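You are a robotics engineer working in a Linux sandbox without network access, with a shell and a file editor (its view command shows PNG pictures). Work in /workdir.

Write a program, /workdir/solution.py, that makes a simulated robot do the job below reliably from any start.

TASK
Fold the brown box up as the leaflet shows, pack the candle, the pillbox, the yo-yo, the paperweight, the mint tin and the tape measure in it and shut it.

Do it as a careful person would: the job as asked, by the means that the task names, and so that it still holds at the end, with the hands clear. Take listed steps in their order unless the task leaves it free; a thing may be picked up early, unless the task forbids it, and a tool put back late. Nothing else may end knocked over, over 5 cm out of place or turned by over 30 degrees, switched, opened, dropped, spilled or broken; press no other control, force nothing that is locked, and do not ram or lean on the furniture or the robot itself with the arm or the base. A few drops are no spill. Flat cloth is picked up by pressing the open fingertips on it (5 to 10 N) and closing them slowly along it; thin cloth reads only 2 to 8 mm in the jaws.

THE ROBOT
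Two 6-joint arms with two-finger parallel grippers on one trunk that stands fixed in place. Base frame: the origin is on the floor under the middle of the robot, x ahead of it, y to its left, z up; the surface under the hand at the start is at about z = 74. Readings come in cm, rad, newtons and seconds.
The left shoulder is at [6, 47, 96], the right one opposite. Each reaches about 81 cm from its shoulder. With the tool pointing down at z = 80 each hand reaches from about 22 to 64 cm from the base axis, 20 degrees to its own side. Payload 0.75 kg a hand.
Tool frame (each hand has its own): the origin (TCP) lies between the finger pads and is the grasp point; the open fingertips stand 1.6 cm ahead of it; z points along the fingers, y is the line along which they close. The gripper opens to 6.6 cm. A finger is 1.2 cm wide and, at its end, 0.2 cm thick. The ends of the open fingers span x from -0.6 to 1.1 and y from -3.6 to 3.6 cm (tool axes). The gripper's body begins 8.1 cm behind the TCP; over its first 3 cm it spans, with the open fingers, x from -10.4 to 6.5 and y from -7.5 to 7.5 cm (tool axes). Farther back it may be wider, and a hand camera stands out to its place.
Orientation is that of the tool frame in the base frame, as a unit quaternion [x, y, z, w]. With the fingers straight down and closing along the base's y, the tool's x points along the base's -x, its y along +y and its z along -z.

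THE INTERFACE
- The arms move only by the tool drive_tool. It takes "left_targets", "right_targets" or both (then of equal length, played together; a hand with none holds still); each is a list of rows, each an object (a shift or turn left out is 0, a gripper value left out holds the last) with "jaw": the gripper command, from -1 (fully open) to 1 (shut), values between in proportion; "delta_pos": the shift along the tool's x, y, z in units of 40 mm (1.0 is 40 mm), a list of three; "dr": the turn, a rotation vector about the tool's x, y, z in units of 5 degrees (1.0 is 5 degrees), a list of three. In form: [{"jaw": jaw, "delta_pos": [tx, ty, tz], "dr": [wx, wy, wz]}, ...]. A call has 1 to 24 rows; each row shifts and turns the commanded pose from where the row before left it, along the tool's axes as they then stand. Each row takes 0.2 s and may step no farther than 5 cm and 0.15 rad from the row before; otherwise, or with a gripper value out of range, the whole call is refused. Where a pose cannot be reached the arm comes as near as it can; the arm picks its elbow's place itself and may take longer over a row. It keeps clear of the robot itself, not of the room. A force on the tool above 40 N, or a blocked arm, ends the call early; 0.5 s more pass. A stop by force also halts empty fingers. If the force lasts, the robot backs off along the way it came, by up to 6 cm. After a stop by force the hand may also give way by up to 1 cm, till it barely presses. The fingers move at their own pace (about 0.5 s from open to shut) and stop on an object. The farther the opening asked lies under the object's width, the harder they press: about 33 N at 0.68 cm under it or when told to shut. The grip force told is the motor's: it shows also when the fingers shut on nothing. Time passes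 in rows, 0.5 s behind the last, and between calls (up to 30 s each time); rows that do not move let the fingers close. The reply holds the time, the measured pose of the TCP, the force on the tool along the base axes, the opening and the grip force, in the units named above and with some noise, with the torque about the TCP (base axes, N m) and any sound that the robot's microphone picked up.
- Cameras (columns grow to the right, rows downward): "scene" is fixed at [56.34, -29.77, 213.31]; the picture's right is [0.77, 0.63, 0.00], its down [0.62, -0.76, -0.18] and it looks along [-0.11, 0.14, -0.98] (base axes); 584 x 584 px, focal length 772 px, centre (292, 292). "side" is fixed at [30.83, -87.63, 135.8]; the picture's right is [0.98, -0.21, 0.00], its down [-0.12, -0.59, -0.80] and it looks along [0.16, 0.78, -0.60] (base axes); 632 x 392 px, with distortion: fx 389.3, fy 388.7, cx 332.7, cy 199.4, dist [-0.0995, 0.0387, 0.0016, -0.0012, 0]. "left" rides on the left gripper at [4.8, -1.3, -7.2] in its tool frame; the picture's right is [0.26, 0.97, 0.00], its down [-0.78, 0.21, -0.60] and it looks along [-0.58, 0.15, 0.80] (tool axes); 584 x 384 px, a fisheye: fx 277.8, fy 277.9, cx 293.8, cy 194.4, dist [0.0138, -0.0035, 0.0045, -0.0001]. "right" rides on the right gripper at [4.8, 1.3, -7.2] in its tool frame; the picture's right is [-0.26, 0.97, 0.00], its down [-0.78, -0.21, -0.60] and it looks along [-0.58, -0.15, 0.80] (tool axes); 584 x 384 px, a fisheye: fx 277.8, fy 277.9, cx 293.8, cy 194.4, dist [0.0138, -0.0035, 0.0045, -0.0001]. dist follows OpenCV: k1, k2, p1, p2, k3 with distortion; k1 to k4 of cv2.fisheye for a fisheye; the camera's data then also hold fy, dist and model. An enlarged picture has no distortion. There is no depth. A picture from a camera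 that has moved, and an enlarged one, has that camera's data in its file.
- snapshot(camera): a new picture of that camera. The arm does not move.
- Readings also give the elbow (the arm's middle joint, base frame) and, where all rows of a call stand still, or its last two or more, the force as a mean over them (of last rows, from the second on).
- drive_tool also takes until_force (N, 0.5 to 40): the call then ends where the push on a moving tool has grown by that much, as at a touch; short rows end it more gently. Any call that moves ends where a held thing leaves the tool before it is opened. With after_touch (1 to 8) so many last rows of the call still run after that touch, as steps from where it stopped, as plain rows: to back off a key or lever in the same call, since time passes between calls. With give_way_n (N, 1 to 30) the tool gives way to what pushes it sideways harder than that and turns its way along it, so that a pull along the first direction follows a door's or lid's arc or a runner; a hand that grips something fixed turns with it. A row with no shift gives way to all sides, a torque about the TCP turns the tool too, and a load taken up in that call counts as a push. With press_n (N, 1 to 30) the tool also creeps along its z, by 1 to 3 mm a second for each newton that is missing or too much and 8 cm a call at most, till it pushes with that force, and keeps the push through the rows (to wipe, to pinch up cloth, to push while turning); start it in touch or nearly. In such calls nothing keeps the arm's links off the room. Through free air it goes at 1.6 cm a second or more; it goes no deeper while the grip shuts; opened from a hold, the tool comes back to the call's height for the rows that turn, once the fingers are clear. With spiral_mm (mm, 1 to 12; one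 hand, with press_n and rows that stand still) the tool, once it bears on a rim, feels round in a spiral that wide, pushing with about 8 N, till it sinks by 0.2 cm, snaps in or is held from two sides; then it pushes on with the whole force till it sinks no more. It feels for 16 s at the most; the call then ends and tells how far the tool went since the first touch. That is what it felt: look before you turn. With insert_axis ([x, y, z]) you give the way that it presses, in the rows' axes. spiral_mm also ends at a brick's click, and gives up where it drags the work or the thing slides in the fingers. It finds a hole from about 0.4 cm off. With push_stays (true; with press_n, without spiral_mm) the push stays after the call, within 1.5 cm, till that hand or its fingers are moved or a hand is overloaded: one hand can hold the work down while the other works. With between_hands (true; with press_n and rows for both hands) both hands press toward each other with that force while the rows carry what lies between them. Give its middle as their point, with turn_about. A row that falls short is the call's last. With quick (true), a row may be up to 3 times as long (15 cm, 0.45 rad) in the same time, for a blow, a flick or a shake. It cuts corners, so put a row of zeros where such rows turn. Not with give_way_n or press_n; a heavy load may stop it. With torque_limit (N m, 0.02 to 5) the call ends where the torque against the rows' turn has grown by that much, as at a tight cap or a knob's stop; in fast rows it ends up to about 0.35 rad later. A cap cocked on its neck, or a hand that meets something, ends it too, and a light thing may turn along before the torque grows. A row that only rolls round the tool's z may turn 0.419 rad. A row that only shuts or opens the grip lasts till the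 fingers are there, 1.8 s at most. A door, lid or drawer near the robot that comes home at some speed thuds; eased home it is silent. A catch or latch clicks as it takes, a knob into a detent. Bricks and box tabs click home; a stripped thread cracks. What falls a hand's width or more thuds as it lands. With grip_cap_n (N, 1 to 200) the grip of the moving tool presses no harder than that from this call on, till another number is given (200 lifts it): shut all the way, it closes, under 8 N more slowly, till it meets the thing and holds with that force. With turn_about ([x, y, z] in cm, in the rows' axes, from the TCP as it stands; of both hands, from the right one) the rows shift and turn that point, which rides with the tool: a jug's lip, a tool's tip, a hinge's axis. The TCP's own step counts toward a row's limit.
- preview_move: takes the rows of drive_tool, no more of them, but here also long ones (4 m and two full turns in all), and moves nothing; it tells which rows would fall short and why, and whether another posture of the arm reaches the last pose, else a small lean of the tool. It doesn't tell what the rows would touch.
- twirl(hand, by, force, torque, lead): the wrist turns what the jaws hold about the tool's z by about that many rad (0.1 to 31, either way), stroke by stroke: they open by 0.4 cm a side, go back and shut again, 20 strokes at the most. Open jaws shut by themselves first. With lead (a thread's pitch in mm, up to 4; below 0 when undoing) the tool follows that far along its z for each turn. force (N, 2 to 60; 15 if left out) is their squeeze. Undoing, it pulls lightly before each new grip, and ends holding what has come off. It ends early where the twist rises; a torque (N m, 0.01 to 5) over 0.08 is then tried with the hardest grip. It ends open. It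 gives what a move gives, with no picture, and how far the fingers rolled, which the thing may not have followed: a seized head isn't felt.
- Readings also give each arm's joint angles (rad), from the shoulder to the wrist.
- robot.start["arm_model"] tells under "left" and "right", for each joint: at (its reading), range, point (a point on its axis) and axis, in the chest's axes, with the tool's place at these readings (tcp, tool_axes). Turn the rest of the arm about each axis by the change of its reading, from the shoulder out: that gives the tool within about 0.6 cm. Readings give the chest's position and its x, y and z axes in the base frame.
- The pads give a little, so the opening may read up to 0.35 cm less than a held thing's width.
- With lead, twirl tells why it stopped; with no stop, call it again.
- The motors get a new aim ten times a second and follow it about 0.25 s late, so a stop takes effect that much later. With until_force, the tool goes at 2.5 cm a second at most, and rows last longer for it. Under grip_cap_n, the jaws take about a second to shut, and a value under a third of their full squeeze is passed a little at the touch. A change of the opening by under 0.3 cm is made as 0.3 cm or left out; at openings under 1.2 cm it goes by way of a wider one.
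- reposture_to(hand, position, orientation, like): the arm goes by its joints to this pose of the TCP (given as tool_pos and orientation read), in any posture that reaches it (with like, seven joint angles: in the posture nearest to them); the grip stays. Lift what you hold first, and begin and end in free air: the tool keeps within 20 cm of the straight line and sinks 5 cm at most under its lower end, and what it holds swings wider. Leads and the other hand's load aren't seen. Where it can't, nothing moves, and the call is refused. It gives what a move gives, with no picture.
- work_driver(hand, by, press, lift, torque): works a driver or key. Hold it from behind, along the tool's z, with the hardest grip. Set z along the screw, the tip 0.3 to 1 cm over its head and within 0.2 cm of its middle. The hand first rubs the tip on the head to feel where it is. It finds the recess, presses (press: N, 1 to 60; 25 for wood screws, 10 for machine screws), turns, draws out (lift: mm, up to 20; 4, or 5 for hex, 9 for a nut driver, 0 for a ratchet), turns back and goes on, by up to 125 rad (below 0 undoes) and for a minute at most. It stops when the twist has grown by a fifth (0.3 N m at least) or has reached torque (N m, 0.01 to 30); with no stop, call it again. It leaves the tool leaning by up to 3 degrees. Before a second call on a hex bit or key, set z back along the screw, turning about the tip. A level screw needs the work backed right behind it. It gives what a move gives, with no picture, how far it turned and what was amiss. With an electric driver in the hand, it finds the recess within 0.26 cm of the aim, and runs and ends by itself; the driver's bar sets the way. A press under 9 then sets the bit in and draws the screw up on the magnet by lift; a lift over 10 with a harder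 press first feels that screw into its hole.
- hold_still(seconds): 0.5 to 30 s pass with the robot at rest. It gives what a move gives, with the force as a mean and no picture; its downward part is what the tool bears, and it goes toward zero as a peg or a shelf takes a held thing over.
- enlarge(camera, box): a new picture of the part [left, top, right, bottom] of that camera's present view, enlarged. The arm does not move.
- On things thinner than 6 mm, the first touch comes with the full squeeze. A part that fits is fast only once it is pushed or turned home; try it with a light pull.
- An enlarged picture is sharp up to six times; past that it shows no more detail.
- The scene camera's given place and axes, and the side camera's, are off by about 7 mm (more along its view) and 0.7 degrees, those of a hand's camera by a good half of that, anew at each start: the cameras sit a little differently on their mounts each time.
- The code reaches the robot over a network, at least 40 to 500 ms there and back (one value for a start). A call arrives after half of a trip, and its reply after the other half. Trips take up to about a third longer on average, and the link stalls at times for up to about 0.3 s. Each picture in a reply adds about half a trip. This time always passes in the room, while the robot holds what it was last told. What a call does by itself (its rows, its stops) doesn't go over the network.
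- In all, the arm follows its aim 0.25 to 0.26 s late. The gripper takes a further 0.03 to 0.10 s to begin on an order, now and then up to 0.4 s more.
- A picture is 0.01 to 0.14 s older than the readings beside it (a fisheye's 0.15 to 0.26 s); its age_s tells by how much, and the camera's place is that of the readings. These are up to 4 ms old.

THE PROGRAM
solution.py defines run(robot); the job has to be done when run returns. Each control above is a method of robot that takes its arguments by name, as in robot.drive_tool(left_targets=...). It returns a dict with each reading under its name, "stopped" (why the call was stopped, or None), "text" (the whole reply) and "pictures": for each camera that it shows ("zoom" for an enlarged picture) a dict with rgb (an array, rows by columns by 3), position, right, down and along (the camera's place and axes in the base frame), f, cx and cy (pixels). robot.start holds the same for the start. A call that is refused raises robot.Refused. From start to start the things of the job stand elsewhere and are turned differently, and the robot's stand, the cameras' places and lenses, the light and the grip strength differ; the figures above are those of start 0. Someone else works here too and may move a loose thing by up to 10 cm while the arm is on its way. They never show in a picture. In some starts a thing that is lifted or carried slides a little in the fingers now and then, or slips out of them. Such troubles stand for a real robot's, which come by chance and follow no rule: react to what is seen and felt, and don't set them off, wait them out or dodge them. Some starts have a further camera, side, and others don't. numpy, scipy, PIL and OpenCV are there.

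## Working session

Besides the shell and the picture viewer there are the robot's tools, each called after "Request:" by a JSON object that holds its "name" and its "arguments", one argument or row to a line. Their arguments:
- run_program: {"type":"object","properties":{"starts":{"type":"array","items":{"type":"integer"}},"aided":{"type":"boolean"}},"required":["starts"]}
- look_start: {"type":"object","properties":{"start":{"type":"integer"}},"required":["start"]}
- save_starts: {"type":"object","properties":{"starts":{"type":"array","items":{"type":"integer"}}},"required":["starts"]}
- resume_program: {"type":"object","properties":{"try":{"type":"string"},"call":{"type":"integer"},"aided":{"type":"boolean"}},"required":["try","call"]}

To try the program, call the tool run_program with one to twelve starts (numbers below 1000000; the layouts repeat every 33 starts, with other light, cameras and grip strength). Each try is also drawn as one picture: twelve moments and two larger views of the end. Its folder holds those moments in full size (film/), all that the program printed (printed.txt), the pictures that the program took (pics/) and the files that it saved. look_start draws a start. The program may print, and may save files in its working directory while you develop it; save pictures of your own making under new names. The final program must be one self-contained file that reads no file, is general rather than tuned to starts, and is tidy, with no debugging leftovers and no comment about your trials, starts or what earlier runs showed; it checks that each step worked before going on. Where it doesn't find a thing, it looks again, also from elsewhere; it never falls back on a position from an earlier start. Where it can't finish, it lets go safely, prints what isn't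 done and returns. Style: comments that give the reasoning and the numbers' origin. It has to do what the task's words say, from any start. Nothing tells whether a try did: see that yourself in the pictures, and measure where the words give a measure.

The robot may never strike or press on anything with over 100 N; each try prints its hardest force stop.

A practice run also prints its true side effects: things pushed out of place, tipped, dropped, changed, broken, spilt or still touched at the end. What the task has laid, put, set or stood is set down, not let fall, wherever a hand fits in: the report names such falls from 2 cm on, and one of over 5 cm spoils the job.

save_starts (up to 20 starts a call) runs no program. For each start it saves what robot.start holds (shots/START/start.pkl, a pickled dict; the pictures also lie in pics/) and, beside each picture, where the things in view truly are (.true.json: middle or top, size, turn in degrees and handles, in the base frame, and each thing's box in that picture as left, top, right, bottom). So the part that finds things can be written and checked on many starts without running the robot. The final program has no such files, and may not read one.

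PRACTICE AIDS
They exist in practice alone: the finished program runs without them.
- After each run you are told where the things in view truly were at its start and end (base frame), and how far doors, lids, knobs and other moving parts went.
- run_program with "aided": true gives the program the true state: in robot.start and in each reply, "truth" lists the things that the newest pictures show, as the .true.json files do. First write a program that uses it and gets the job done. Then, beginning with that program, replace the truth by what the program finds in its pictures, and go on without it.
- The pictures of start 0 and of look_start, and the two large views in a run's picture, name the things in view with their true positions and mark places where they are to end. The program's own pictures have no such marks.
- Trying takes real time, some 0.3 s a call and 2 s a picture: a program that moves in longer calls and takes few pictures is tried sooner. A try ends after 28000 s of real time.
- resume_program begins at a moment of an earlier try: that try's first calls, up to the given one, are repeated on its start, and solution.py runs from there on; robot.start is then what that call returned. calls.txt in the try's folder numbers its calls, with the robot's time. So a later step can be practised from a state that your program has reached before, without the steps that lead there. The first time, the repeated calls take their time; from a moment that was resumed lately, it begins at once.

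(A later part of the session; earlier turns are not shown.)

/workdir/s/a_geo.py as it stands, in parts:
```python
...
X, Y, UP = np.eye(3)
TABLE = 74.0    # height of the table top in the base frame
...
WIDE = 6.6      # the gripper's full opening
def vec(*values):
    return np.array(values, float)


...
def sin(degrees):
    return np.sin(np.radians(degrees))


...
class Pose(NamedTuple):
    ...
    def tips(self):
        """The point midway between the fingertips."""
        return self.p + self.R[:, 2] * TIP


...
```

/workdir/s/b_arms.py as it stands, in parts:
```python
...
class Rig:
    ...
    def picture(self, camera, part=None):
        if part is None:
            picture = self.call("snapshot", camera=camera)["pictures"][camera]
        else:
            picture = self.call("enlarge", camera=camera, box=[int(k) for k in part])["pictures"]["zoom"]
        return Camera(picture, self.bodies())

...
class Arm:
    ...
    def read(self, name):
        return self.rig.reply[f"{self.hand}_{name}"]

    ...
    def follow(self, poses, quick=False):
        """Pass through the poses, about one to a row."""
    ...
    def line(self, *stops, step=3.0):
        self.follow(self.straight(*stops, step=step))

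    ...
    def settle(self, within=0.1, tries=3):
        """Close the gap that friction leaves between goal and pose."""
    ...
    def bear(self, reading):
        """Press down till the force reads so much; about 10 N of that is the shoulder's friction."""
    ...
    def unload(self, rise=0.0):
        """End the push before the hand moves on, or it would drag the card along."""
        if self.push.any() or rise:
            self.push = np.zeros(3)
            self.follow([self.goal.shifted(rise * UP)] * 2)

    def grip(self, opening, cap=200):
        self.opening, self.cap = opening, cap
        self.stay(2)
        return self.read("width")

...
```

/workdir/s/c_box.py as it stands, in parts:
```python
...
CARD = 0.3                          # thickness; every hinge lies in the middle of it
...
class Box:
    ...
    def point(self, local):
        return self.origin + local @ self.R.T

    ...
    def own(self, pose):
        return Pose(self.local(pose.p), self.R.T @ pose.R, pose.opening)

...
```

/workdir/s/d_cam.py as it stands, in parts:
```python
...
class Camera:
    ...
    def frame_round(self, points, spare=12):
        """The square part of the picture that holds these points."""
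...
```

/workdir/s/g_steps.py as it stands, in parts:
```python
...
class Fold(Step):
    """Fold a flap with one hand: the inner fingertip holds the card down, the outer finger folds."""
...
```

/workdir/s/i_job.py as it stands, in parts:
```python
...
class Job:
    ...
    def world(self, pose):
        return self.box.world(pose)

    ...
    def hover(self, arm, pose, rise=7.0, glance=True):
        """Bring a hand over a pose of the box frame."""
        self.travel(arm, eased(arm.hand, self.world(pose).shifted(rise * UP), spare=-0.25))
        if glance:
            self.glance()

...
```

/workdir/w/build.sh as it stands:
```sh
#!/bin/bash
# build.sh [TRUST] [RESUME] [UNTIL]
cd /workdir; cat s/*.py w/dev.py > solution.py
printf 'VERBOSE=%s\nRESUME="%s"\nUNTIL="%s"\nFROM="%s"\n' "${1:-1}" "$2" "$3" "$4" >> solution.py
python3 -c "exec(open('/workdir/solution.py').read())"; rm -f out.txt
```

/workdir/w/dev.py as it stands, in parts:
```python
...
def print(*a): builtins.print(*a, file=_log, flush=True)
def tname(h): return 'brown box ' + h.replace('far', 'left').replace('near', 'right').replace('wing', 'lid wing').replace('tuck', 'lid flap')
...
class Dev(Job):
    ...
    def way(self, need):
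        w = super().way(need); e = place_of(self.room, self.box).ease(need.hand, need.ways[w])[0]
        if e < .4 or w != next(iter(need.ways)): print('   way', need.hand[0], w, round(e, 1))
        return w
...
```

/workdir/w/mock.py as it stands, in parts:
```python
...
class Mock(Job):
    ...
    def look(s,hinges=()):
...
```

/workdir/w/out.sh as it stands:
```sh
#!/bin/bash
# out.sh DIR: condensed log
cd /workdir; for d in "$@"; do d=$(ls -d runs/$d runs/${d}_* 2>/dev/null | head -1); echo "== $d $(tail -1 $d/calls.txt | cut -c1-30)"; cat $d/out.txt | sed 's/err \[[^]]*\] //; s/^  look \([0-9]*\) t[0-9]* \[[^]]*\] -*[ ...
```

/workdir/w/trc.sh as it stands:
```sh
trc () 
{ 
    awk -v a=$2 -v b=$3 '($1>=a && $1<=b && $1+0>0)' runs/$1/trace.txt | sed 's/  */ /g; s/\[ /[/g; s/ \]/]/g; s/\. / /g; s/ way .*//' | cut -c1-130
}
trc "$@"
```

Request:
{"name": "run_program", "arguments": {
  "starts": [9,17,4,12,19,2],
  "aided": true
}}

```text
start 9: the program ran to its end; ended at 370 s after 232 calls; force stops 0; side effects: none; picture: runs/073_start9/film.png
truly, at the start (base frame, cm): brown box middle [41.6, -8.2, 74.1], turned 150.0 degrees; candle middle [41.6, 26.7, 76.2], turned -88.0 degrees; brown box inside top [41.5, -8.3, 74.3], turned 150.0 degrees; pillbox middle [42.0, 17.7, 75.8], turned -88.0 degrees; yo-yo middle [50.6, 27.0, 76.2], turned -88.0 degrees; paperweight middle [51.0, 18.0, 75.9], turned -88.0 degrees; mint tin middle [59.6, 27.3, 75.7], turned -88.0 degrees; tape measure middle [59.7, 18.3, 75.7], turned -88.0 degrees; brown box right side middle [30.9, -1.9, 74.1], turned to 0.0 degrees (shut 90.0, open 0.0); brown box right back ear middle [25.4, -11.3, 74.1], turned to 0.0 degrees (shut 90.0, open 0.0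); brown box right front ear middle [36.6, 7.7, 74.1], turned to -0.0 degrees (shut 90.0, open 0.0); brown box back wall middle [36.0, -17.6, 74.1], turned to -0.0 degrees (shut 90.0, open 0.0); brown box front wall middle [47.1, 1.2, 74.1], turned to -0.0 degrees (shut 90.0, open 0.0); brown box wall top middle [48.4, 3.4, 74.1], turned to -0.0 degrees (shut 90.0, open 0.0); brown box right lid wing middle [20.8, -21.0, 74.1], turned to 0.0 degrees (shut 90.0, open 0.0); brown box inner wall middle [49.7, 5.6, 74.1], turned to 0.0 degrees (shut 90.0, open 0.0)
truly, at the end (base frame, cm): brown box middle [45.2, -13.0, 74.2], turned 152.0 degrees; candle middle [41.6, 26.7, 76.2], turned -88.0 degrees; brown box inside top [45.1, -13.2, 74.3], turned 152.0 degrees; pillbox middle [42.0, 17.7, 75.8], turned -88.0 degrees; yo-yo middle [50.6, 27.0, 76.2], turned -88.0 degrees; paperweight middle [51.0, 18.0, 75.9], turned -88.0 degrees; mint tin middle [59.6, 27.3, 75.7], turned -88.0 degrees; tape measure middle [59.7, 18.3, 75.7], turned -88.0 degrees; brown box lid flap middle [30.7, -40.7, 74.1], turned to 0.0 degrees (shut 90.0, open 0.0); brown box left lid wing middle [45.3, -37.5, 74.2], turned to 0.0 degrees (shut 90.0, open 0.0); brown box lid middle [35.3, -31.9, 74.1], turned to 0.0 degrees (shut 90.0, open 0.0); blue kit board middle [50.8, 22.5, 74.4], turned -88.0 degrees; brown box left back ear middle [51.2, -28.4, 74.2], turned to 0.1 degrees (shut 90.0, open 0.0); brown box right front ear middle [39.4, 2.6, 74.2], turned to 0.0 degrees (shut 90.0, open 0.0); brown box back wall middle [40.1, -22.7, 74.2], turned to -0.0 degrees (shut 90.0, open 0.0); yellow t-shirt middle [62.1, -63.1, 77.8], its own corners (two of the hem, then the upper outer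 ends) [[52.5, -66.3, 74.7], [61.7, -66.6, 74.5], [69.0, -70.3, 74.8], [58.7, -53.6, 74.5]], the middle of its top edge [71.6, -59.1, 75.5], 23% lying open
truly, parts that move: brown box right side turns from 90 (shut) to 0 (open) degrees: 0 at the start, 0 to 0 on the way, 0 at the end; brown box right back ear turns from 90 (shut) to 0 (open) degrees: 0 at the start, 0 to 0 on the way, 0 at the end; brown box right front ear turns from 90 (shut) to 0 (open) degrees: -0 at the start, -0 to -0 on the way, 0 at the end; brown box back wall turns from 90 (shut) to 0 (open) degrees: -0 at the start, -0 to -0 on the way, -0 at the end; brown box front wall turns from 90 (shut) to 0 (open) degrees: -0 at the start, -0 to -0 on the way, 0 at the end; brown box wall top turns from 90 (shut) to 0 (open) degrees: -0 at the start, -0 to -0 on the way, -0 at the end; brown box right lid wing turns from 90 (shut) to 0 (open) degrees: 0 at the start, 0 to 0 on the way, -0 at the end; brown box inner wall turns from 90 (shut) to 0 (open) degrees: 0 at the start, 0 to 0 on the way, -0 at the end

start 17: the program ran to its end; ended at 519 s after 312 calls; force stops 0; side effects: none; picture: runs/073_start17/film.png
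truly, at the start (base frame, cm): brown box middle [44.5, -6.4, 74.1], turned 171.0 degrees; candle middle [41.1, 40.5, 76.2], turned 176.0 degrees; brown box inside top [44.4, -6.5, 74.3], turned 171.0 degrees; pillbox middle [32.1, 41.1, 75.8], turned 176.0 degrees; yo-yo middle [40.5, 31.5, 76.2], turned 176.0 degrees; paperweight middle [31.6, 32.1, 75.9], turned 176.0 degrees; mint tin middle [40.0, 22.5, 75.7], turned 176.0 degrees; tape measure middle [31.0, 23.3, 75.7], turned 176.0 degrees; brown box right front ear middle [33.9, 6.6, 74.1], turned to -0.0 degrees (shut 90.0, open 0.0); brown box right side middle [32.2, -4.5, 74.1], turned to 0.0 degrees (shut 90.0, open 0.0); brown box front wall middle [46.1, 4.4, 74.1], turned to -0.0 degrees (shut 90.0, open 0.0); brown box wall top middle [46.5, 7.0, 74.1], turned to -0.0 degrees (shut 90.0, open 0.0); brown box inner wall middle [46.9, 9.5, 74.1], turned to 0.0 degrees (shut 90.0, open 0.0); blue kit board middle [36.1, 31.8, 74.4], turned 176.0 degrees; brown box right back ear middle [30.6, -15.2, 74.1], turned to 0.0 degrees (shut 90.0, open 0.0); brown box back wall middle [42.8, -17.2, 74.1], turned to -0.0 degrees (shut 90.0, open 0.0)
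truly, at the end (base frame, cm): brown box middle [40.0, -12.8, 74.2], turned 179.0 degrees; candle middle [41.1, 40.5, 76.2], turned 176.0 degrees; brown box inside top [40.0, -13.0, 74.3], turned 179.0 degrees; pillbox middle [32.1, 41.1, 75.8], turned 176.0 degrees; yo-yo middle [40.5, 31.5, 76.2], turned 176.0 degrees; paperweight middle [31.6, 32.1, 75.9], turned 176.0 degrees; mint tin middle [40.0, 22.5, 75.7], turned 176.0 degrees; tape measure middle [31.0, 23.3, 75.7], turned 176.0 degrees; brown box lid middle [39.6, -34.2, 74.1], turned to 0.0 degrees (shut 90.0, open 0.0); brown box lid flap middle [39.5, -44.1, 74.1], turned to 0.0 degrees (shut 90.0, open 0.0); blue kit board middle [36.1, 31.8, 74.4], turned 176.0 degrees; brown box right lid wing middle [28.2, -34.3, 74.2], turned to 0.0 degrees (shut 90.0, open 0.0); brown box left lid wing middle [51.1, -34.6, 74.2], turned to 0.0 degrees (shut 90.0, open 0.0); brown box back wall middle [39.8, -23.8, 74.1], turned to -0.0 degrees (shut 90.0, open 0.0); brown box right back ear middle [27.4, -23.5, 74.2], turned to 0.0 degrees (shut 90.0, open 0.0); brown box left back ear middle [52.2, -23.9, 74.2], turned to 0.2 degrees (shut 90.0, open 0.0)
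truly, parts that move: brown box right front ear turns from 90 (shut) to 0 (open) degrees: -0 at the start, -0 to -0 on the way, 0 at the end; brown box right side turns from 90 (shut) to 0 (open) degrees: 0 at the start, 0 to 0.3 on the way, 0 at the end; brown box front wall turns from 90 (shut) to 0 (open) degrees: -0 at the start, -0 to 0.1 on the way, 0 at the end; brown box wall top turns from 90 (shut) to 0 (open) degrees: -0 at the start, -0 to -0 on the way, -0 at the end; brown box inner wall turns from 90 (shut) to 0 (open) degrees: 0 at the start, 0 to 0 on the way, -0 at the end; brown box right back ear turns from 90 (shut) to 0 (open) degrees: 0 at the start, 0 to 0 on the way, 0 at the end; brown box back wall turns from 90 (shut) to 0 (open) degrees: -0 at the start, -0 to -0 on the way, -0 at the end; brown box lid turns from 90 (shut) to 0 (open) degrees: 0 at the start, 0 to 0 on the way, 0 at the end

start 4: the program ran to its end; ended at 438 s after 298 calls; force stops 0; side effects: none; picture: runs/073_start4/film.png
truly, at the start (base frame, cm): brown box middle [40.2, -18.7, 74.1], turned -160.0 degrees; candle middle [33.9, 16.7, 76.2], turned -84.0 degrees; brown box inside top [40.3, -18.9, 74.3], turned -160.0 degrees; pillbox middle [34.9, 7.7, 75.8], turned -84.0 degrees; yo-yo middle [42.9, 17.6, 76.2], turned -84.0 degrees; paperweight middle [43.9, 8.7, 75.9], turned -84.0 degrees; mint tin middle [51.8, 18.6, 75.7], turned -84.0 degrees; tape measure middle [52.6, 9.6, 75.7], turned -84.0 degrees; blue kit board middle [43.4, 13.2, 74.4], turned -84.0 degrees; brown box inner wall middle [34.9, -3.6, 74.1], turned to 0.0 degrees (shut 90.0, open 0.0); brown box left front ear middle [48.2, -4.1, 74.1], turned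 to -0.0 degrees (shut 90.0, open 0.0); brown box wall top middle [35.7, -6.0, 74.1], turned to -0.0 degrees (shut 90.0, open 0.0); brown box front wall middle [36.6, -8.5, 74.1], turned to -0.0 degrees (shut 90.0, open 0.0); brown box right front ear middle [24.8, -12.4, 74.1], turned to -0.0 degrees (shut 90.0, open 0.0); brown box right side middle [28.5, -22.9, 74.1], turned to 0.0 degrees (shut 90.0, open 0.0); brown box left side middle [51.9, -14.6, 74.1], turned to 0.0 degrees (shut 90.0, open 0.0)
truly, at the end (base frame, cm): brown box middle [41.3, -17.2, 74.2], turned 172.0 degrees; candle middle [33.9, 16.7, 76.2], turned -84.0 degrees; brown box inside top [41.3, -17.3, 74.3], turned 172.0 degrees; pillbox middle [34.9, 7.7, 75.8], turned -84.0 degrees; yo-yo middle [42.9, 17.6, 76.2], turned -84.0 degrees; paperweight middle [43.9, 8.7, 75.9], turned -84.0 degrees; mint tin middle [51.8, 18.6, 75.7], turned -84.0 degrees; tape measure middle [52.6, 9.6, 75.7], turned -84.0 degrees; brown box right back ear middle [27.5, -26.1, 74.2], turned to 0.3 degrees (shut 90.0, open 0.0); brown box right side middle [29.0, -15.4, 74.2], turned to 1.3 degrees (shut 90.0, open 0.0); brown box back wall middle [39.7, -28.0, 74.2], turned to -0.0 degrees (shut 90.0, open 0.0); brown box right lid wing middle [26.9, -36.9, 74.2], turned to 0.7 degrees (shut 90.0, open 0.0); brown box lid middle [38.2, -38.3, 74.1], turned to 0.0 degrees (shut 90.0, open 0.0); blue kit board middle [43.4, 13.2, 74.4], turned -84.0 degrees; brown box right front ear middle [30.6, -4.3, 74.2], turned to 0.6 degrees (shut 90.0, open 0.0); brown box left back ear middle [50.7, -29.4, 76.3], turned to -11.0 degrees (shut 90.0, open 0.0)
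truly, parts that move: brown box inner wall turns from 90 (shut) to 0 (open) degrees: 0 at the start, 0 to 0.1 on the way, 0 at the end; brown box left front ear turns from 90 (shut) to 0 (open) degrees: -0 at the start, -33.5 to -0 on the way, -10.9 at the end; brown box wall top turns from 90 (shut) to 0 (open) degrees: -0 at the start, -0 to -0 on the way, 0 at the end; brown box front wall turns from 90 (shut) to 0 (open) degrees: -0 at the start, -0 to 0.5 on the way, 0.1 at the end; brown box right front ear turns from 90 (shut) to 0 (open) degrees: -0 at the start, -0 to 0.7 on the way, 0.6 at the end; brown box right side turns from 90 (shut) to 0 (open) degrees: 0 at the start, 0 to 1.4 on the way, 1.3 at the end; brown box left side turns from 90 (shut) to 0 (open) degrees: 0 at the start, 0 to 148.1 on the way, 80 at the end; brown box back wall turns from 90 (shut) to 0 (open) degrees: -0 at the start, -1.2 to 0.1 on the way, -0 at the end

start 12: the program ran to its end; ended at 531 s after 350 calls; force stops 0; side effects: none; picture: runs/073_start12/film.png
truly, at the start (base frame, cm): brown box middle [41.3, -26.9, 74.1], turned -163.0 degrees; candle middle [43.1, 12.7, 76.2], turned -81.0 degrees; brown box inside top [41.3, -27.1, 74.3], turned -163.0 degrees; pillbox middle [44.6, 3.8, 75.8], turned -81.0 degrees; yo-yo middle [52.0, 14.1, 76.2], turned -81.0 degrees; paperweight middle [53.4, 5.3, 75.9], turned -81.0 degrees; mint tin middle [60.8, 15.6, 75.7], turned -81.0 degrees; tape measure middle [62.1, 6.7, 75.7], turned -81.0 degrees; brown box left side middle [53.1, -23.2, 74.1], turned to 0.0 degrees (shut 90.0, open 0.0); brown box back wall middle [44.6, -37.3, 74.1], turned to -0.0 degrees (shut 90.0, open 0.0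); brown box front wall middle [38.0, -16.5, 74.1], turned to -0.0 degrees (shut 90.0, open 0.0); blue kit board middle [52.7, 9.7, 74.4], turned -81.0 degrees; brown box left back ear middle [56.4, -33.6, 74.1], turned to 0.0 degrees (shut 90.0, open 0.0); brown box wall top middle [37.2, -14.0, 74.1], turned to -0.0 degrees (shut 90.0, open 0.0); brown box right side middle [29.4, -30.6, 74.1], turned to 0.0 degrees (shut 90.0, open 0.0); brown box left front ear middle [49.8, -12.5, 74.1], turned to -0.0 degrees (shut 90.0, open 0.0)
truly, at the end (base frame, cm): brown box middle [38.9, -22.2, 74.2], turned 161.0 degrees; candle middle [43.2, 13.5, 76.2], turned -82.0 degrees; brown box inside top [38.8, -22.3, 74.3], turned 161.0 degrees; pillbox middle [44.5, 4.6, 75.8], turned -82.0 degrees; yo-yo middle [52.1, 14.7, 76.2], turned -82.0 degrees; paperweight middle [53.4, 5.8, 75.9], turned -82.0 degrees; mint tin middle [61.1, 15.9, 75.7], turned -82.0 degrees; tape measure middle [62.0, 7.0, 75.7], turned -82.0 degrees; brown box lid flap middle [28.5, -51.7, 74.2], turned to 0.0 degrees (shut 90.0, open 0.0); brown box left lid wing middle [42.5, -46.4, 74.2], turned to 0.0 degrees (shut 90.0, open 0.0); brown box lid middle [31.8, -42.3, 74.1], turned to 0.0 degrees (shut 90.0, open 0.0); yellow t-shirt middle [57.1, -78.1, 77.8], its own corners (two of the hem, then the upper outer ends) [[47.5, -81.3, 74.7], [56.7, -81.6, 74.5], [64.0, -85.3, 74.8], [53.7, -68.6, 74.5]], the middle of its top edge [66.6, -74.1, 75.5], 23% lying open; t-shirt basket middle [57.3, -77.0, 77.5], turned -90.0 degrees; blue kit board middle [52.8, 10.3, 74.4], turned -83.0 degrees; brown box left back ear middle [45.6, -36.0, 76.3], turned to -9.0 degrees (shut 90.0, open 0.0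); brown box right lid wing middle [20.9, -38.8, 74.2], turned to 0.3 degrees (shut 90.0, open 0.0)
truly, parts that move: brown box left side turns from 90 (shut) to 0 (open) degrees: 0 at the start, 0 to 146.7 on the way, 79.9 at the end; brown box back wall turns from 90 (shut) to 0 (open) degrees: -0 at the start, -0.6 to -0 on the way, -0 at the end; brown box front wall turns from 90 (shut) to 0 (open) degrees: -0 at the start, -0 to 0.3 on the way, 0.1 at the end; brown box left back ear turns from 90 (shut) to 0 (open) degrees: 0 at the start, -28.7 to 0 on the way, -9 at the end; brown box wall top turns from 90 (shut) to 0 (open) degrees: -0 at the start, -0 to 0.1 on the way, 0.1 at the end; brown box right side turns from 90 (shut) to 0 (open) degrees: 0 at the start, 0 to 1.3 on the way, 1.3 at the end; brown box left front ear turns from 90 (shut) to 0 (open) degrees: -0 at the start, -28.8 to -0 on the way, -9 at the end; brown box right lid wing turns from 90 (shut) to 0 (open) degrees: 0 at the start, 0 to 0.3 on the way, 0.3 at the end

start 19: the program ran to its end; ended at 622 s after 369 calls; force stops 0; side effects: none; picture: runs/073_start19/film.png
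truly, at the start (base frame, cm): brown box middle [43.5, -23.3, 74.1], turned -172.0 degrees; candle middle [46.6, 24.4, 76.2], turned 172.0 degrees; brown box inside top [43.6, -23.5, 74.3], turned -172.0 degrees; pillbox middle [37.6, 25.6, 75.8], turned 172.0 degrees; yo-yo middle [45.4, 15.5, 76.2], turned 172.0 degrees; paperweight middle [36.4, 16.7, 75.9], turned 172.0 degrees; mint tin middle [44.2, 6.6, 75.7], turned 172.0 degrees; tape measure middle [35.3, 8.0, 75.7], turned 172.0 degrees; brown box right front ear middle [29.7, -14.0, 74.1], turned to -0.0 degrees (shut 90.0, open 0.0); blue kit board middle [40.9, 16.1, 74.4], turned 172.0 degrees; brown box front wall middle [42.0, -12.5, 74.1], turned to -0.0 degrees (shut 90.0, open 0.0); brown box wall top middle [41.6, -10.0, 74.1], turned to -0.0 degrees (shut 90.0, open 0.0); brown box inner wall middle [41.3, -7.5, 74.1], turned to 0.0 degrees (shut 90.0, open 0.0); brown box right side middle [31.3, -25.1, 74.1], turned to 0.0 degrees (shut 90.0, open 0.0); brown box left front ear middle [54.2, -10.5, 74.1], turned to -0.0 degrees (shut 90.0, open 0.0); brown box right back ear middle [32.8, -35.9, 74.1], turned to 0.0 degrees (shut 90.0, open 0.0)
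truly, at the end (base frame, cm): brown box middle [49.3, -21.8, 74.2], turned 159.0 degrees; candle middle [46.6, 24.4, 76.2], turned 172.0 degrees; brown box inside top [49.3, -22.0, 74.3], turned 159.0 degrees; pillbox middle [37.6, 25.6, 75.8], turned 172.0 degrees; yo-yo middle [45.4, 15.5, 76.2], turned 172.0 degrees; paperweight middle [36.4, 16.7, 75.9], turned 172.0 degrees; mint tin middle [44.2, 6.6, 75.7], turned 172.0 degrees; tape measure middle [35.3, 8.0, 75.7], turned 172.0 degrees; brown box right back ear middle [35.3, -28.0, 76.3], turned to -9.7 degrees (shut 90.0, open 0.0); brown box right side middle [39.6, -18.1, 76.4], turned to 83.6 degrees (shut 90.0, open 0.0); brown box right lid wing middle [30.9, -37.9, 74.2], turned to 0.0 degrees (shut 90.0, open 0.0); blue kit board middle [40.9, 16.1, 74.4], turned 172.0 degrees; brown box back wall middle [45.4, -32.0, 74.1], turned to -0.0 degrees (shut 90.0, open 0.0); brown box right front ear middle [43.2, -7.5, 76.3], turned to -9.7 degrees (shut 90.0, open 0.0); brown box lid middle [41.7, -41.7, 74.1], turned to 0.0 degrees (shut 90.0, open 0.0); brown box front wall middle [53.3, -11.6, 74.2], turned to 0.1 degrees (shut 90.0, open 0.0)
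truly, parts that move: brown box right front ear turns from 90 (shut) to 0 (open) degrees: -0 at the start, -28.7 to -0 on the way, -9.7 at the end; brown box front wall turns from 90 (shut) to 0 (open) degrees: -0 at the start, -0 to 0.7 on the way, 0.1 at the end; brown box wall top turns from 90 (shut) to 0 (open) degrees: -0 at the start, -0 to 0.4 on the way, 0.3 at the end; brown box inner wall turns from 90 (shut) to 0 (open) degrees: 0 at the start, 0 to 0.3 on the way, 0.3 at the end; brown box right side turns from 90 (shut) to 0 (open) degrees: 0 at the start, 0 to 147.1 on the way, 83.6 at the end; brown box left front ear turns from 90 (shut) to 0 (open) degrees: -0 at the start, -0 to 0.6 on the way, 0.6 at the end; brown box right back ear turns from 90 (shut) to 0 (open) degrees: 0 at the start, -28.6 to 0 on the way, -9.7 at the end; brown box right lid wing turns from 90 (shut) to 0 (open) degrees: 0 at the start, 0 to 0 on the way, 0 at the end

start 2: the program ran to its end; ended at 1174 s after 645 calls; force stops 0; side effects: none; picture: runs/073_start2/film.png
truly, at the start (base frame, cm): brown box middle [44.5, -8.4, 74.1], turned 170.0 degrees; candle middle [66.8, 22.5, 76.2], turned 96.0 degrees; brown box inside top [44.4, -8.6, 74.3], turned 170.0 degrees; pillbox middle [65.9, 31.4, 75.8], turned 96.0 degrees; yo-yo middle [57.9, 21.5, 76.2], turned 96.0 degrees; paperweight middle [56.9, 30.5, 75.9], turned 96.0 degrees; mint tin middle [48.9, 20.6, 75.7], turned 96.0 degrees; tape measure middle [48.2, 29.5, 75.7], turned 96.0 degrees; brown box right side middle [32.2, -6.3, 74.1], turned to 0.0 degrees (shut 90.0, open 0.0); brown box right front ear middle [34.1, 4.7, 74.1], turned to -0.0 degrees (shut 90.0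, open 0.0); brown box right back ear middle [30.5, -17.1, 74.1], turned to 0.0 degrees (shut 90.0, open 0.0); brown box front wall middle [46.3, 2.4, 74.1], turned to -0.0 degrees (shut 90.0, open 0.0); brown box back wall middle [42.7, -19.2, 74.1], turned to -0.0 degrees (shut 90.0, open 0.0); brown box wall top middle [46.7, 4.9, 74.1], turned to -0.0 degrees (shut 90.0, open 0.0); brown box inner wall middle [47.1, 7.4, 74.1], turned to 0.0 degrees (shut 90.0, open 0.0); brown box right lid wing middle [29.6, -27.8, 74.1], turned to 0.0 degrees (shut 90.0, open 0.0)
truly, at the end (base frame, cm): brown box middle [44.1, -11.0, 74.2], turned -175.0 degrees; candle middle [66.8, 22.5, 76.2], turned 96.0 degrees; brown box inside top [44.1, -11.2, 74.3], turned -175.0 degrees; pillbox middle [65.9, 31.4, 75.8], turned 96.0 degrees; yo-yo middle [57.9, 21.5, 76.2], turned 96.0 degrees; paperweight middle [56.9, 30.5, 75.9], turned 96.0 degrees; mint tin middle [48.9, 20.6, 75.7], turned 96.0 degrees; tape measure middle [48.2, 29.5, 75.7], turned 96.0 degrees; brown box lid flap middle [46.8, -42.2, 74.2], turned to 0.3 degrees (shut 90.0, open 0.0); brown box right lid wing middle [34.5, -33.5, 74.2], turned to 0.2 degrees (shut 90.0, open 0.0); brown box lid middle [45.9, -32.2, 74.1], turned to 0.0 degrees (shut 90.0, open 0.0); brown box left lid wing middle [57.3, -31.6, 74.2], turned to 0.6 degrees (shut 90.0, open 0.0); brown box right back ear middle [37.0, -21.0, 76.4], turned to 65.2 degrees (shut 90.0, open 0.0); yellow t-shirt middle [62.1, -63.1, 77.8], its own corners (two of the hem, then the upper outer ends) [[52.5, -66.3, 74.7], [61.7, -66.6, 74.5], [69.0, -70.3, 74.8], [58.8, -53.5, 74.5]], the middle of its top edge [71.6, -59.1, 75.5], 23% lying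 open; t-shirt basket middle [62.4, -62.0, 77.5], turned -90.0 degrees; brown box back wall middle [45.0, -21.9, 74.2], turned to -0.0 degrees (shut 90.0, open 0.0)
truly, parts that move: brown box right side turns from 90 (shut) to 0 (open) degrees: 0 at the start, 0 to 145.5 on the way, 88.9 at the end; brown box right front ear turns from 90 (shut) to 0 (open) degrees: -0 at the start, -26.5 to 133.6 on the way, 89.6 at the end; brown box right back ear turns from 90 (shut) to 0 (open) degrees: 0 at the start, -26.4 to 130.5 on the way, 65.2 at the end; brown box front wall turns from 90 (shut) to 0 (open) degrees: -0 at the start, -0.1 to 90.7 on the way, 89.4 at the end; brown box back wall turns from 90 (shut) to 0 (open) degrees: -0 at the start, -0.9 to 0.4 on the way, -0 at the end; brown box wall top turns from 90 (shut) to 0 (open) degrees: -0 at the start, -0 to 98.4 on the way, 83.2 at the end; brown box inner wall turns from 90 (shut) to 0 (open) degrees: 0 at the start, -0.6 to 108.5 on the way, 95.8 at the end; brown box right lid wing turns from 90 (shut) to 0 (open) degrees: 0 at the start, 0 to 0.2 on the way, 0.2 at the end
```

```bash
cd /workdir; for s in 9 17 4 12 19 2; do echo == $s; grep -h -e "lift roll" -e "^STEP" -e "carry" runs/073_start$s/out.txt | sed 's/ *lift roll/r/; s/level/L/; s/held/h/; s/STEP [0-9]* folding the /\n/' | grep -v STEP | tr '\n' ';' | cut -c1-900; echo; done; w/trc.sh 073_start9 80 96
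```

```text
== 9
;far side;r -1.2 L -2.2 -1.7 h 6.1;r -1.5 L -2.5 -2.2 h 6.16;r -1.4 L -2.5 -1.9 h 6.01;r -0.9 L -2.3 -1.7 h 6.14;r -0.5 L -2.1 -1.4 h 5.98;

== 17
;near side;  carry to [ 42. -11.] -8.953273448875455;r -1.8 L -2.5 -1.9 h 6.1;r -1.2 L -2.2 -1.3 h 6.04;  carry to [ 42. -12.] -6.410306354710646;r -1.3 L -2.2 -1.5 h 6.01;r -1.5 L -2.4 -1.6 h 6.17;  carry to [ 42. -13.] -4.34642899948683;r -1.5 L -2.3 -1.5 h 6.09;r -1.4 L -2.2 -1.4 h 6.22;  carry to [ 42. -13.] -2.456075690139347;r -2.0 L -2.7 -1.7 h 6.13;

== 4
  carry to [ 39. -18.] 20.234865241907773;;far side;r -0.8 L -2.3 -1.8 h 6.13;;near side;  carry to [ 41. -18.] -12.0;r -1.9 L -2.5 -1.7 h 6.19;

== 12
  carry to [ 36. -20.] 16.853726466389674;  carry to [ 36. -20.] 14.65120090289711;  carry to [ 36. -20.] 14.61136730223118;;far side;r -0.7 L -2.1 -1.3 h 6.15;r -1.0 L -2.3 -2.1 h 5.72;;near side;  carry to [ 42. -24.] -24.0;r -1.7 L -2.4 -1.8 h 6.0;r -1.9 L -2.4 -1.8 h 6.05;

== 19
  carry to [ 45. -17.] 9.439029806840121;;near side;r -2.8 L -2.8 -2.0 h 5.92;r -5.1 L -5.3 -4.4 h 6.07;;far side;  carry to [ 44. -19.] -12.0;r -0.8 L -2.1 -1.8 h 5.88;r -0.8 L -2.3 -1.6 h 6.22;r -0.5 L -2.2 -1.9 h 5.99;r -0.3 L -1.9 -1.6 h 5.92;r -0.6 L -2.0 -1.7 h 5.96;  carry to [ 49. -21.] -20.0;r -1.0 L -2.1 -1.9 h 5.92;  carry to [ 49. -21.] -20.0;r -0.6 L -1.9 -1.6 h 6.07;

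== 2
;near side;r -1.5 L -2.5 -1.7 h 5.96;r -2.5 L -3.0 -2.4 h 5.88;r -2.3 L -2.8 -2.5 h 5.92;;far side;  carry to [ 41. -10.] -8.0;r -0.9 L -2.3 -1.8 h 6.18;  carry to [ 42. -21.] -20.0;;wall top;  carry to [ 38. -12.] 12.0;r -1.1 L -2.7 -2.6 h 5.96;  carry to [ 39. -11.] 8.0;;far wing;r -1.4 L -2.7 -1.9 h 5.48;r -1.5 L -2.8 -1.8 h 5.51;r -1.4 L -2.5 -1.8 h 5.37;r -1.6 L -2.8 -2.3 h 5.62;r -1.9 L -2.7 -2.1 h 5.4;r -0.8 L -2.4 -1.5 h 5.55;  carry to [ 43. -11.] 4.0;r -1.0 L -2.4 -1.7 h 5.59;

80 98 r 11 Q [11.85 -0 7.42] e [-0.02 -0.17 -0.19] F [2 2 4.] p0 w6.6/6.6 f0.1
82 100 r 3 [11.85 -0 1.02] e [-0.07 -0.18 -0.27] F [-2 -2 5.] p0 w6.6/6.6 f0.1
83 101 r 1 [11.85 -0 1.02] e [-0.01 -0.02 -0.15] F [-15 -13 4.] p0 w6.6/6.6 f0.2
84 102 r 1 [11.85 -0 1.02] e [-0.02 0.05 0.] F [-4 -3 -4.] p0 w6.6/6.6 f0.0
85 102 r 2 [11.85 -0 0.42] e [0.01 0.11 -0.03] F [2 2 6.] p5 w6.6/6.59 f0.0
86 104 r 2 [11.85 -0 0.42] e [0.01 0.11 -0.04] F [-4 -2 10.] p10 w6.6/6.58 f0.1
87 104 r 2 [11.85 -0 0.42] e [0.02 0.12 -0.06] F [-8 -6 18.] p22 w6.6/6.57 f0.1
88 106 r 2 [11.85 -0 0.42] e [0.02 0.11 -0.07] F [4 1 22.] p27 w6.6/6.58 f0.2
89 107 r 4 [11.83 -0 0.33] e [0.06 0.1 -0.02] F [-11 -8 20.] p27 w6.6/6.57 f0.0
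90 108 r 2 [11.85 -0 0.18] e [0.05 0.07 -0.06] F [13 10 22.] p27 w6.6/6.57 f0.1
91 109 r 2 [11.85 -0 0.23] e [0.06 0.05 -0.09] F [13 10 22.] p27 w6.6/6.6 f0.1
92 115 r 2 [11.85 -0 0.23] e [-0.21 0.05 -0.08] F [-3 -1 23.] p27 w0.0/6.1 f9.1
93 116 r 3 [11.76 0 1.09] e [-1.08 0.1 -0.34] F [-0 4 24.] p27 w0.0/3.95 f0.0
94 118 r 3 [11.45 -0 1.88] e [-1.83 0.01 -1.53] F [-3 2 10.] p27 w0.0/0.0 f0.0
95 119 r 3 [10.96 -0 2.56] e [-0.89 -0.55 -2.2] F [1 3 6.] p27 w0.0/0.0 f19.0
96 121 r 3 [10.96 -0 3.06] e [-0.26 -0.3 -0.31] F [6 8 -7.] p0 w0.0/0.0 f19.3
```

```bash
cd /workdir; cat w/xbuild.sh; for r in "073_start19 135 142" "073_start2 108 116"; do w/trc.sh $r; echo; done; W=100 w/out.sh 073_start4 073_start12 073_start19 073_start2| grep -e "side:" -e "wall top:" | sed 's/lift roll[^;]*; *//g' | cut -c1-400
```

```text
#!/bin/bash
# xbuild.sh RESUME EXPFILE [python assignments]: run exp(job) after loading a state
cd /workdir; w/build.sh 1 "$1" ""; cat "$2" >> solution.py; echo "$3" >> solution.py
cat >> solution.py <<'F'
def run(robot):
    try: exp(Dev(robot))
    except SystemExit: pass
    except Exception: print(traceback.format_exc()[-900:])
F
python3 -c "exec(open('/workdir/solution.py').read())"; rm -f out.txt
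135 191 r 2 [-10.96 -0 3.05] e [-0.05 -0.25 -0.02] F [3 1 -1.] p0 w0.0/3.03 f0.1
136 192 r 1 [-10.96 -0 3.05] e [0.14 -0.17 -0.01] F [-2 -1 -5.] p0 w0.0/1.22 f0.0
137 194 r 7 [-13.4 0 1.5] e [-0.06 -0.18 -0.06] F [9 8 -6.] p0 w6.6/6.36 f0.0
138 199 r 20 Q [-12.71 -20.44 15.81] e [0.09 -0.09 -0.21] F [11 -1 -1.] p0 w6.6/6.36 f0.1
139 201 r 8 Q [-15.42 -26.9 18.] e [0.1 -0.09 -0.22] F [9 -3 -2.] p0 w6.6/6.36 f0.0
142 208 r 20 Q [-10.96 -1.75 9.49] e [-0.19 -0.07 -0.32] F [-7 -6 2.] p0 w6.6/6.36 f0.0

108 157 r 2 [-11.85 0 0.42] e [-0.02 -0.24 -0.18] F [-2 -6 19.] p18 w6.6/6.55 f0.1
109 158 r 2 [-11.85 0 0.42] e [-0.01 -0.24 -0.18] F [-4 -6 22.] p22 w6.6/6.55 f0.1
110 160 r 4 [-11.83 -0 0.33] e [-0.01 -0.23 -0.25] F [3 4 22.] p22 w6.6/6.59 f0.2
111 161 r 2 [-11.85 -0 0.16] e [-0.02 -0.19 -0.2] F [-5 -9 20.] p22 w6.6/6.59 f0.0
112 162 r 2 [-11.85 0 0.15] e [-0.01 -0.18 -0.19] F [-5 -6 19.] p22 w6.6/6.59 f0.1
113 168 r 2 [-11.85 0 0.15] e [0.22 -0.18 -0.15] F [-5 -6 20.] p22 w0.0/5.88 f9.2
114 170 r 3 [-11.77 -0 1.01] e [0.75 -0.19 -0.41] F [4 2 14.] p22 w0.0/4.18 f0.2
115 171 r 3 [-11.48 -0 1.81] e [0.81 -0.41 -1.07] F [-4 -6 10.] p22 w0.0/2.04 f0.1
116 173 r 3 [-10.99 0 2.48] e [0.17 -0.62 -2.18] F [-15 -11 6.] p22 w0.0/0.0 f6.0

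88 folding the far side:; way r (-1, -10, 45) 0.3; @113 fs15; way r (-1, -10) 2.7; @134 fs42; way r (-1, -10) 2.6; @155 fs80
155 folding the near side:; carry to [ 41. -18.] -12.0; @167 fbe0/-11; @187 fbe0/-11 ns21/0; @208 fbe0/-11 ns21/1; @229 fbe0/-11 ns15/1; @246 fbe0/-11 ns15/1; @262 fbe0/-11 ns15/1; @280 fbe0/-11 ns14/1; @298 fbe0/-11 ns14/1;Giving up: folding the near side does not take. Not done: folding the near side, turning the near fr;
125 folding the far side:; way r (-1, -10, 45) 2.9; @150 fs8; way r (-1, -10, 45) 3.0; @175 fs45; way r (-1, -10) 3.1; @197 fs80
197 folding the near side:; carry to [ 42. -24.] -24.0; @208 fbe0/-9; @232 fbe0/-9 ns6; @254 fbe0/-9 ns12; way r (1, 10) 0.6; @273 fbe0/-9 ns12; way r (1, 10) 0.5; @292 fbe0/-9 ns12; way r (1, 18) 0.9; @311 fbe0/-9 ns12; way r (1, 18) 0.8; @331 fbe0/-9 ns12; way r (1, 18) 0.8; @350 fbe0/-9 ns12;Giving up: folding the near side does not take. Not done: folding the near side, turning the near fr;
91 folding the near side:; @116 ns0; @141 ns28/30; way r (1, -10) 1.1; @164 ns82/84 nfe0/-10 nbe0/-10
164 folding the far side:; carry to [ 44. -19.] -12.0; @176 nbe0/-10; @200 fs0 ns85 nbe0/-10; @224 fs0 ns81 nbe0/-10; way r (-1, 10, 45) 0.9; @249 fs0 nfe0/-10 nbe0/-10; way r (-1, 10, 45) 1.0; @274 fs0 nfe0/-10 nbe0/-10; way r (-1, 10, 45) 0.1; @299 fs0 nfe0/-10 nbe0/-10; carry to [ 49. -21.] -20.0; @311 nfe0/-10 nbe0/-10; way r (-1, 10, 45) 1.2; @335 fs0 nfe0/-10 nbe0/-10; carry to [ 49. -21.] -
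77 folding the near side:; @101 ns6; @122 ns8; @148 ns30; way r (1, -10) 0.9; @170 ns80 nfe0/-8
170 folding the far side:; carry to [ 41. -10.] -8.0; @182 nfe0/-8; way r (-1, 10, 45) 1.5; @207 fs14 ns86 nfe0/-8; way r (-1, 10) 2.3; @229 fs39 ns80 nfe0/-8; @254 fs78 nfe0/-8
346 folding the wall top:; carry to [ 38. -12.] 12.0; @358 fs77; way r (1, -10, 45) 1.6; @384 T12/15; @404 T28/20
```

```bash
cd /workdir; ls runs/073_start9/state*; cat > w/x1.py <<'E'
def tru(job, h):
    job.rig.picture('scene', job.whole.frame_round(job.box.point(np.array([[-16,-14,0],[16,14,0.]]))))
    t = job.rig.truth.get(tname(h)); return (t['now'] if tname(h) in job.rig.newest else -99)
def trial(job, name, skim, cap, press, rolls, sign=None, off=0.45):
    self = Fold(name, 78, 66, 155); arm = job.right
    sg, lean, top = job.way(self.lifting); sign = sign or sg
    width = min(self.flap.length + 2.1, WIDE)
    def pose(roll, gap=width, opening=None, rise=0.0):
        inset = (width + gap) / 2 - self.flap.length - off
        return job.world(self.pose(inset, roll, gap, sign, lean, opening, rise + max(-sin(roll) * gap - CARD, 0)))
    def th():
        here = arm.pose(); return here.tips[2] + sign * here.R[2, 1] * width * vec(-0.5, 0.5)
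    job.hover(arm, job.box.own(pose(-2.4, opening=width)))
    arm.line(pose(-2.4, rise=0.6)); arm.settle(); arm.push = -5 * UP; arm.line(pose(-2.4), step=0.4); arm.bear(press)
    roll = -2.4
    for _ in range(2):
        roll += np.degrees((-0.27 + skim - np.diff(th())[0]) / width); arm.follow([pose(roll)] * 2)
    held = arm.grip(0, cap=cap); o = f'{name} sign{sign} lean{lean} skim{skim} cap{cap} p{press} held {held} z{(th()-TABLE).round(2)}:'
    for r in rolls:
        arm.follow([pose(roll + r, held)])
        o += f' [{np.degrees(np.diff(th())[0]/width):.1f} w{arm.read("width")} f{arm.read("finger_force"):.0f} Fz{arm.read("ft_force")[2]:.0f} z{th()[0]-TABLE:.2f} a{tru(job,name)}]'
        if arm.read('width') < 3.5: break
    print(o); arm.follow([pose(-2, held)]*2); arm.unload(rise=.5); arm.grip(WIDE); job.look((name,))
def exp(job):
    job.step = None
    R = (0.5, 1, 1.5, 2, 3, 4, 5)
    trial(job, 'far side', 0.09, 10, 24, R)
    trial(job, 'far side', 0.0, 10, 24, R)
    trial(job, 'far side', 0.0, 5, 24, R)
    trial(job, 'far side', 0.0, 20, 24, R)
    trial(job, 'far side', 0.0, 10, 24, R, sign=1)
E
w/xbuild.sh 073_start9/state_76.pkl w/x1.py
```

```text
runs/073_start9/state_76.pkl
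```

Request:
{"name": "resume_program", "arguments": {
  "try": "073_start9",
  "call": 76,
  "aided": true
}}

```text
start 9: the program ran to its end; ended at 313 s after 176 calls; force stops 0; side effects: none; picture: runs/074_start9/film.png
truly, at the start (base frame, cm): brown box middle [41.6, -8.2, 74.1], turned 150.0 degrees; candle middle [41.6, 26.7, 76.2], turned -88.0 degrees; brown box inside top [41.5, -8.3, 74.3], turned 150.0 degrees; pillbox middle [42.0, 17.7, 75.8], turned -88.0 degrees; yo-yo middle [50.6, 27.0, 76.2], turned -88.0 degrees; paperweight middle [51.0, 18.0, 75.9], turned -88.0 degrees; mint tin middle [59.6, 27.3, 75.7], turned -88.0 degrees; tape measure middle [59.7, 18.3, 75.7], turned -88.0 degrees; brown box right side middle [30.9, -1.9, 74.1], turned to 0.0 degrees (shut 90.0, open 0.0); brown box right back ear middle [25.4, -11.3, 74.1], turned to 0.0 degrees (shut 90.0, open 0.0); brown box right front ear middle [36.6, 7.7, 74.1], turned to -0.0 degrees (shut 90.0, open 0.0); brown box back wall middle [36.0, -17.6, 74.1], turned to -0.0 degrees (shut 90.0, open 0.0); brown box front wall middle [47.1, 1.2, 74.1], turned to -0.0 degrees (shut 90.0, open 0.0); brown box wall top middle [48.4, 3.4, 74.1], turned to -0.0 degrees (shut 90.0, open 0.0); brown box right lid wing middle [20.8, -21.0, 74.1], turned to 0.0 degrees (shut 90.0, open 0.0); brown box inner wall middle [49.7, 5.6, 74.1], turned to 0.0 degrees (shut 90.0, open 0.0)
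truly, at the end (base frame, cm): brown box middle [41.5, -8.0, 74.2], turned 150.0 degrees; candle middle [41.6, 26.7, 76.2], turned -88.0 degrees; brown box inside top [41.5, -8.2, 74.3], turned 150.0 degrees; pillbox middle [42.0, 17.7, 75.8], turned -88.0 degrees; yo-yo middle [50.6, 27.0, 76.2], turned -88.0 degrees; paperweight middle [51.0, 18.0, 75.9], turned -88.0 degrees; mint tin middle [59.6, 27.3, 75.7], turned -88.0 degrees; tape measure middle [59.7, 18.3, 75.7], turned -88.0 degrees; brown box left lid wing middle [40.5, -32.5, 74.2], turned to 0.0 degrees (shut 90.0, open 0.0); brown box lid flap middle [25.7, -35.0, 74.1], turned to 0.0 degrees (shut 90.0, open 0.0); brown box lid middle [30.8, -26.4, 74.1], turned to 0.0 degrees (shut 90.0, open 0.0); brown box left back ear middle [46.7, -23.7, 74.2], turned to 0.0 degrees (shut 90.0, open 0.0); brown box right front ear middle [36.5, 7.9, 74.2], turned to 0.0 degrees (shut 90.0, open 0.0); brown box back wall middle [36.0, -17.5, 74.2], turned to -0.0 degrees (shut 90.0, open 0.0); blue kit board middle [50.8, 22.5, 74.4], turned -88.0 degrees; brown box right lid wing middle [20.7, -20.9, 74.1], turned to -0.0 degrees (shut 90.0, open 0.0)
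truly, parts that move: brown box right side turns from 90 (shut) to 0 (open) degrees: 0 at the start, 0 to 0 on the way, 0 at the end; brown box right back ear turns from 90 (shut) to 0 (open) degrees: 0 at the start, 0 to 0 on the way, 0 at the end; brown box right front ear turns from 90 (shut) to 0 (open) degrees: -0 at the start, -0 to -0 on the way, 0 at the end; brown box back wall turns from 90 (shut) to 0 (open) degrees: -0 at the start, -0 to -0 on the way, -0 at the end; brown box front wall turns from 90 (shut) to 0 (open) degrees: -0 at the start, -0 to 0.1 on the way, 0.1 at the end; brown box wall top turns from 90 (shut) to 0 (open) degrees: -0 at the start, -0 to -0 on the way, -0 at the end; brown box right lid wing turns from 90 (shut) to 0 (open) degrees: 0 at the start, 0 to 0 on the way, -0 at the end; brown box inner wall turns from 90 (shut) to 0 (open) degrees: 0 at the start, 0 to 0 on the way, -0 at the end
```

```bash
cd /workdir; cat runs/$(ls runs | tail -1)/out.txt | cut -c1-500
```

```text
far side sign-1 lean0 skim0.09 cap10 p24 held 6.01 z[0.28 0.12]: [-1.3 w6.01 f9 Fz22 z0.28 a0.3] [-0.7 w6.01 f9 Fz23 z0.26 a1.2] [-0.2 w6.01 f9 Fz24 z0.25 a1.7] [0.0 w6.01 f9 Fz23 z0.25 a2.1] [1.1 w6.01 f8 Fz24 z0.25 a3.5] [2.4 w4.39 f1 Fz26 z0.23 a1.0] [3.2 w2.83 f2 Fz23 z0.15 a1.0]
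  look 113 t134 [42.7 -8.4] -31 err [ 0.2 -0.2  0.1] fs3
far side sign-1 lean0 skim0.0 cap10 p24 held 6.04 z[ 0.27 -0.02]: [-2.5 w6.04 f10 Fz20 z0.28 a0.4] [-1.9 w6.04 f9 Fz22 z0.27 a0.9] [-1.4 w6.03 f9 Fz22 z0.27 a1.5] [-1.1 w6.03 f10 Fz22 z0.26 a1.9] [-0.1 w6.03 f10 Fz24 z0.27 a3.5] [1.0 w6.02 f9 Fz22 z0.27 a4.8] [1.9 w6.01 f9 Fz22 z0.25 a6.1]
  look 148 t179 [42.7 -8.4] -31 err [ 0.3 -0.1 -0.9] fs4
far side sign-1 lean0 skim0.0 cap5 p24 held 6.47 z[ 0.26 -0.02]: [-2.1 w6.01 f6 Fz22 z0.27 a0.8] [-2.1 w6.01 f6 Fz22 z0.28 a0.8] [-1.5 w6.01 f6 Fz22 z0.27 a1.7] [-1.0 w6.01 f6 Fz21 z0.26 a2.3] [-0.1 w6.01 f6 Fz23 z0.26 a3.6] [0.8 w5.99 f5 Fz23 z0.27 a4.8] [1.9 w5.99 f5 Fz22 z0.26 a6.3]
  look 182 t224 [42.6 -8.5] -31 err [ 0.2 -0.2 -0. ] fs4
far side sign-1 lean0 skim0.0 cap20 p24 held 5.82 z[ 0.3  -0.01]: [-2.4 w5.81 f18 Fz25 z0.29 a0.8] [-2.2 w5.81 f18 Fz22 z0.30 a1.1] [-1.5 w5.81 f18 Fz22 z0.27 a1.9] [-1.1 w5.8 f18 Fz23 z0.27 a2.5] [-0.2 w5.8 f18 Fz24 z0.26 a3.8] [1.0 w5.79 f18 Fz25 z0.26 a5.4] [1.8 w5.79 f18 Fz23 z0.24 a6.4]
  look 218 t269 [41.8 -8.2] -31 err [ 0.2 -0.2 -0.7] fs3
far side sign1 lean0 skim0.0 cap10 p24 held 6.01 z[ 0.26 -0.03]: [-2.4 w6.01 f8 Fz27 z0.27 a1.5] [-1.9 w5.99 f10 Fz26 z0.27 a2.3] [-1.4 w5.99 f9 Fz26 z0.25 a2.7] [-1.0 w5.99 f9 Fz25 z0.26 a3.3] [-0.0 w5.98 f9 Fz25 z0.27 a4.6] [1.0 w5.97 f9 Fz24 z0.25 a5.9] [1.8 w5.95 f9 Fz26 z0.25 a7.1]
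  look 252 t313 [41.8 -8.2] -31 err [ 0.3 -0.2 -0.8] fs3
```

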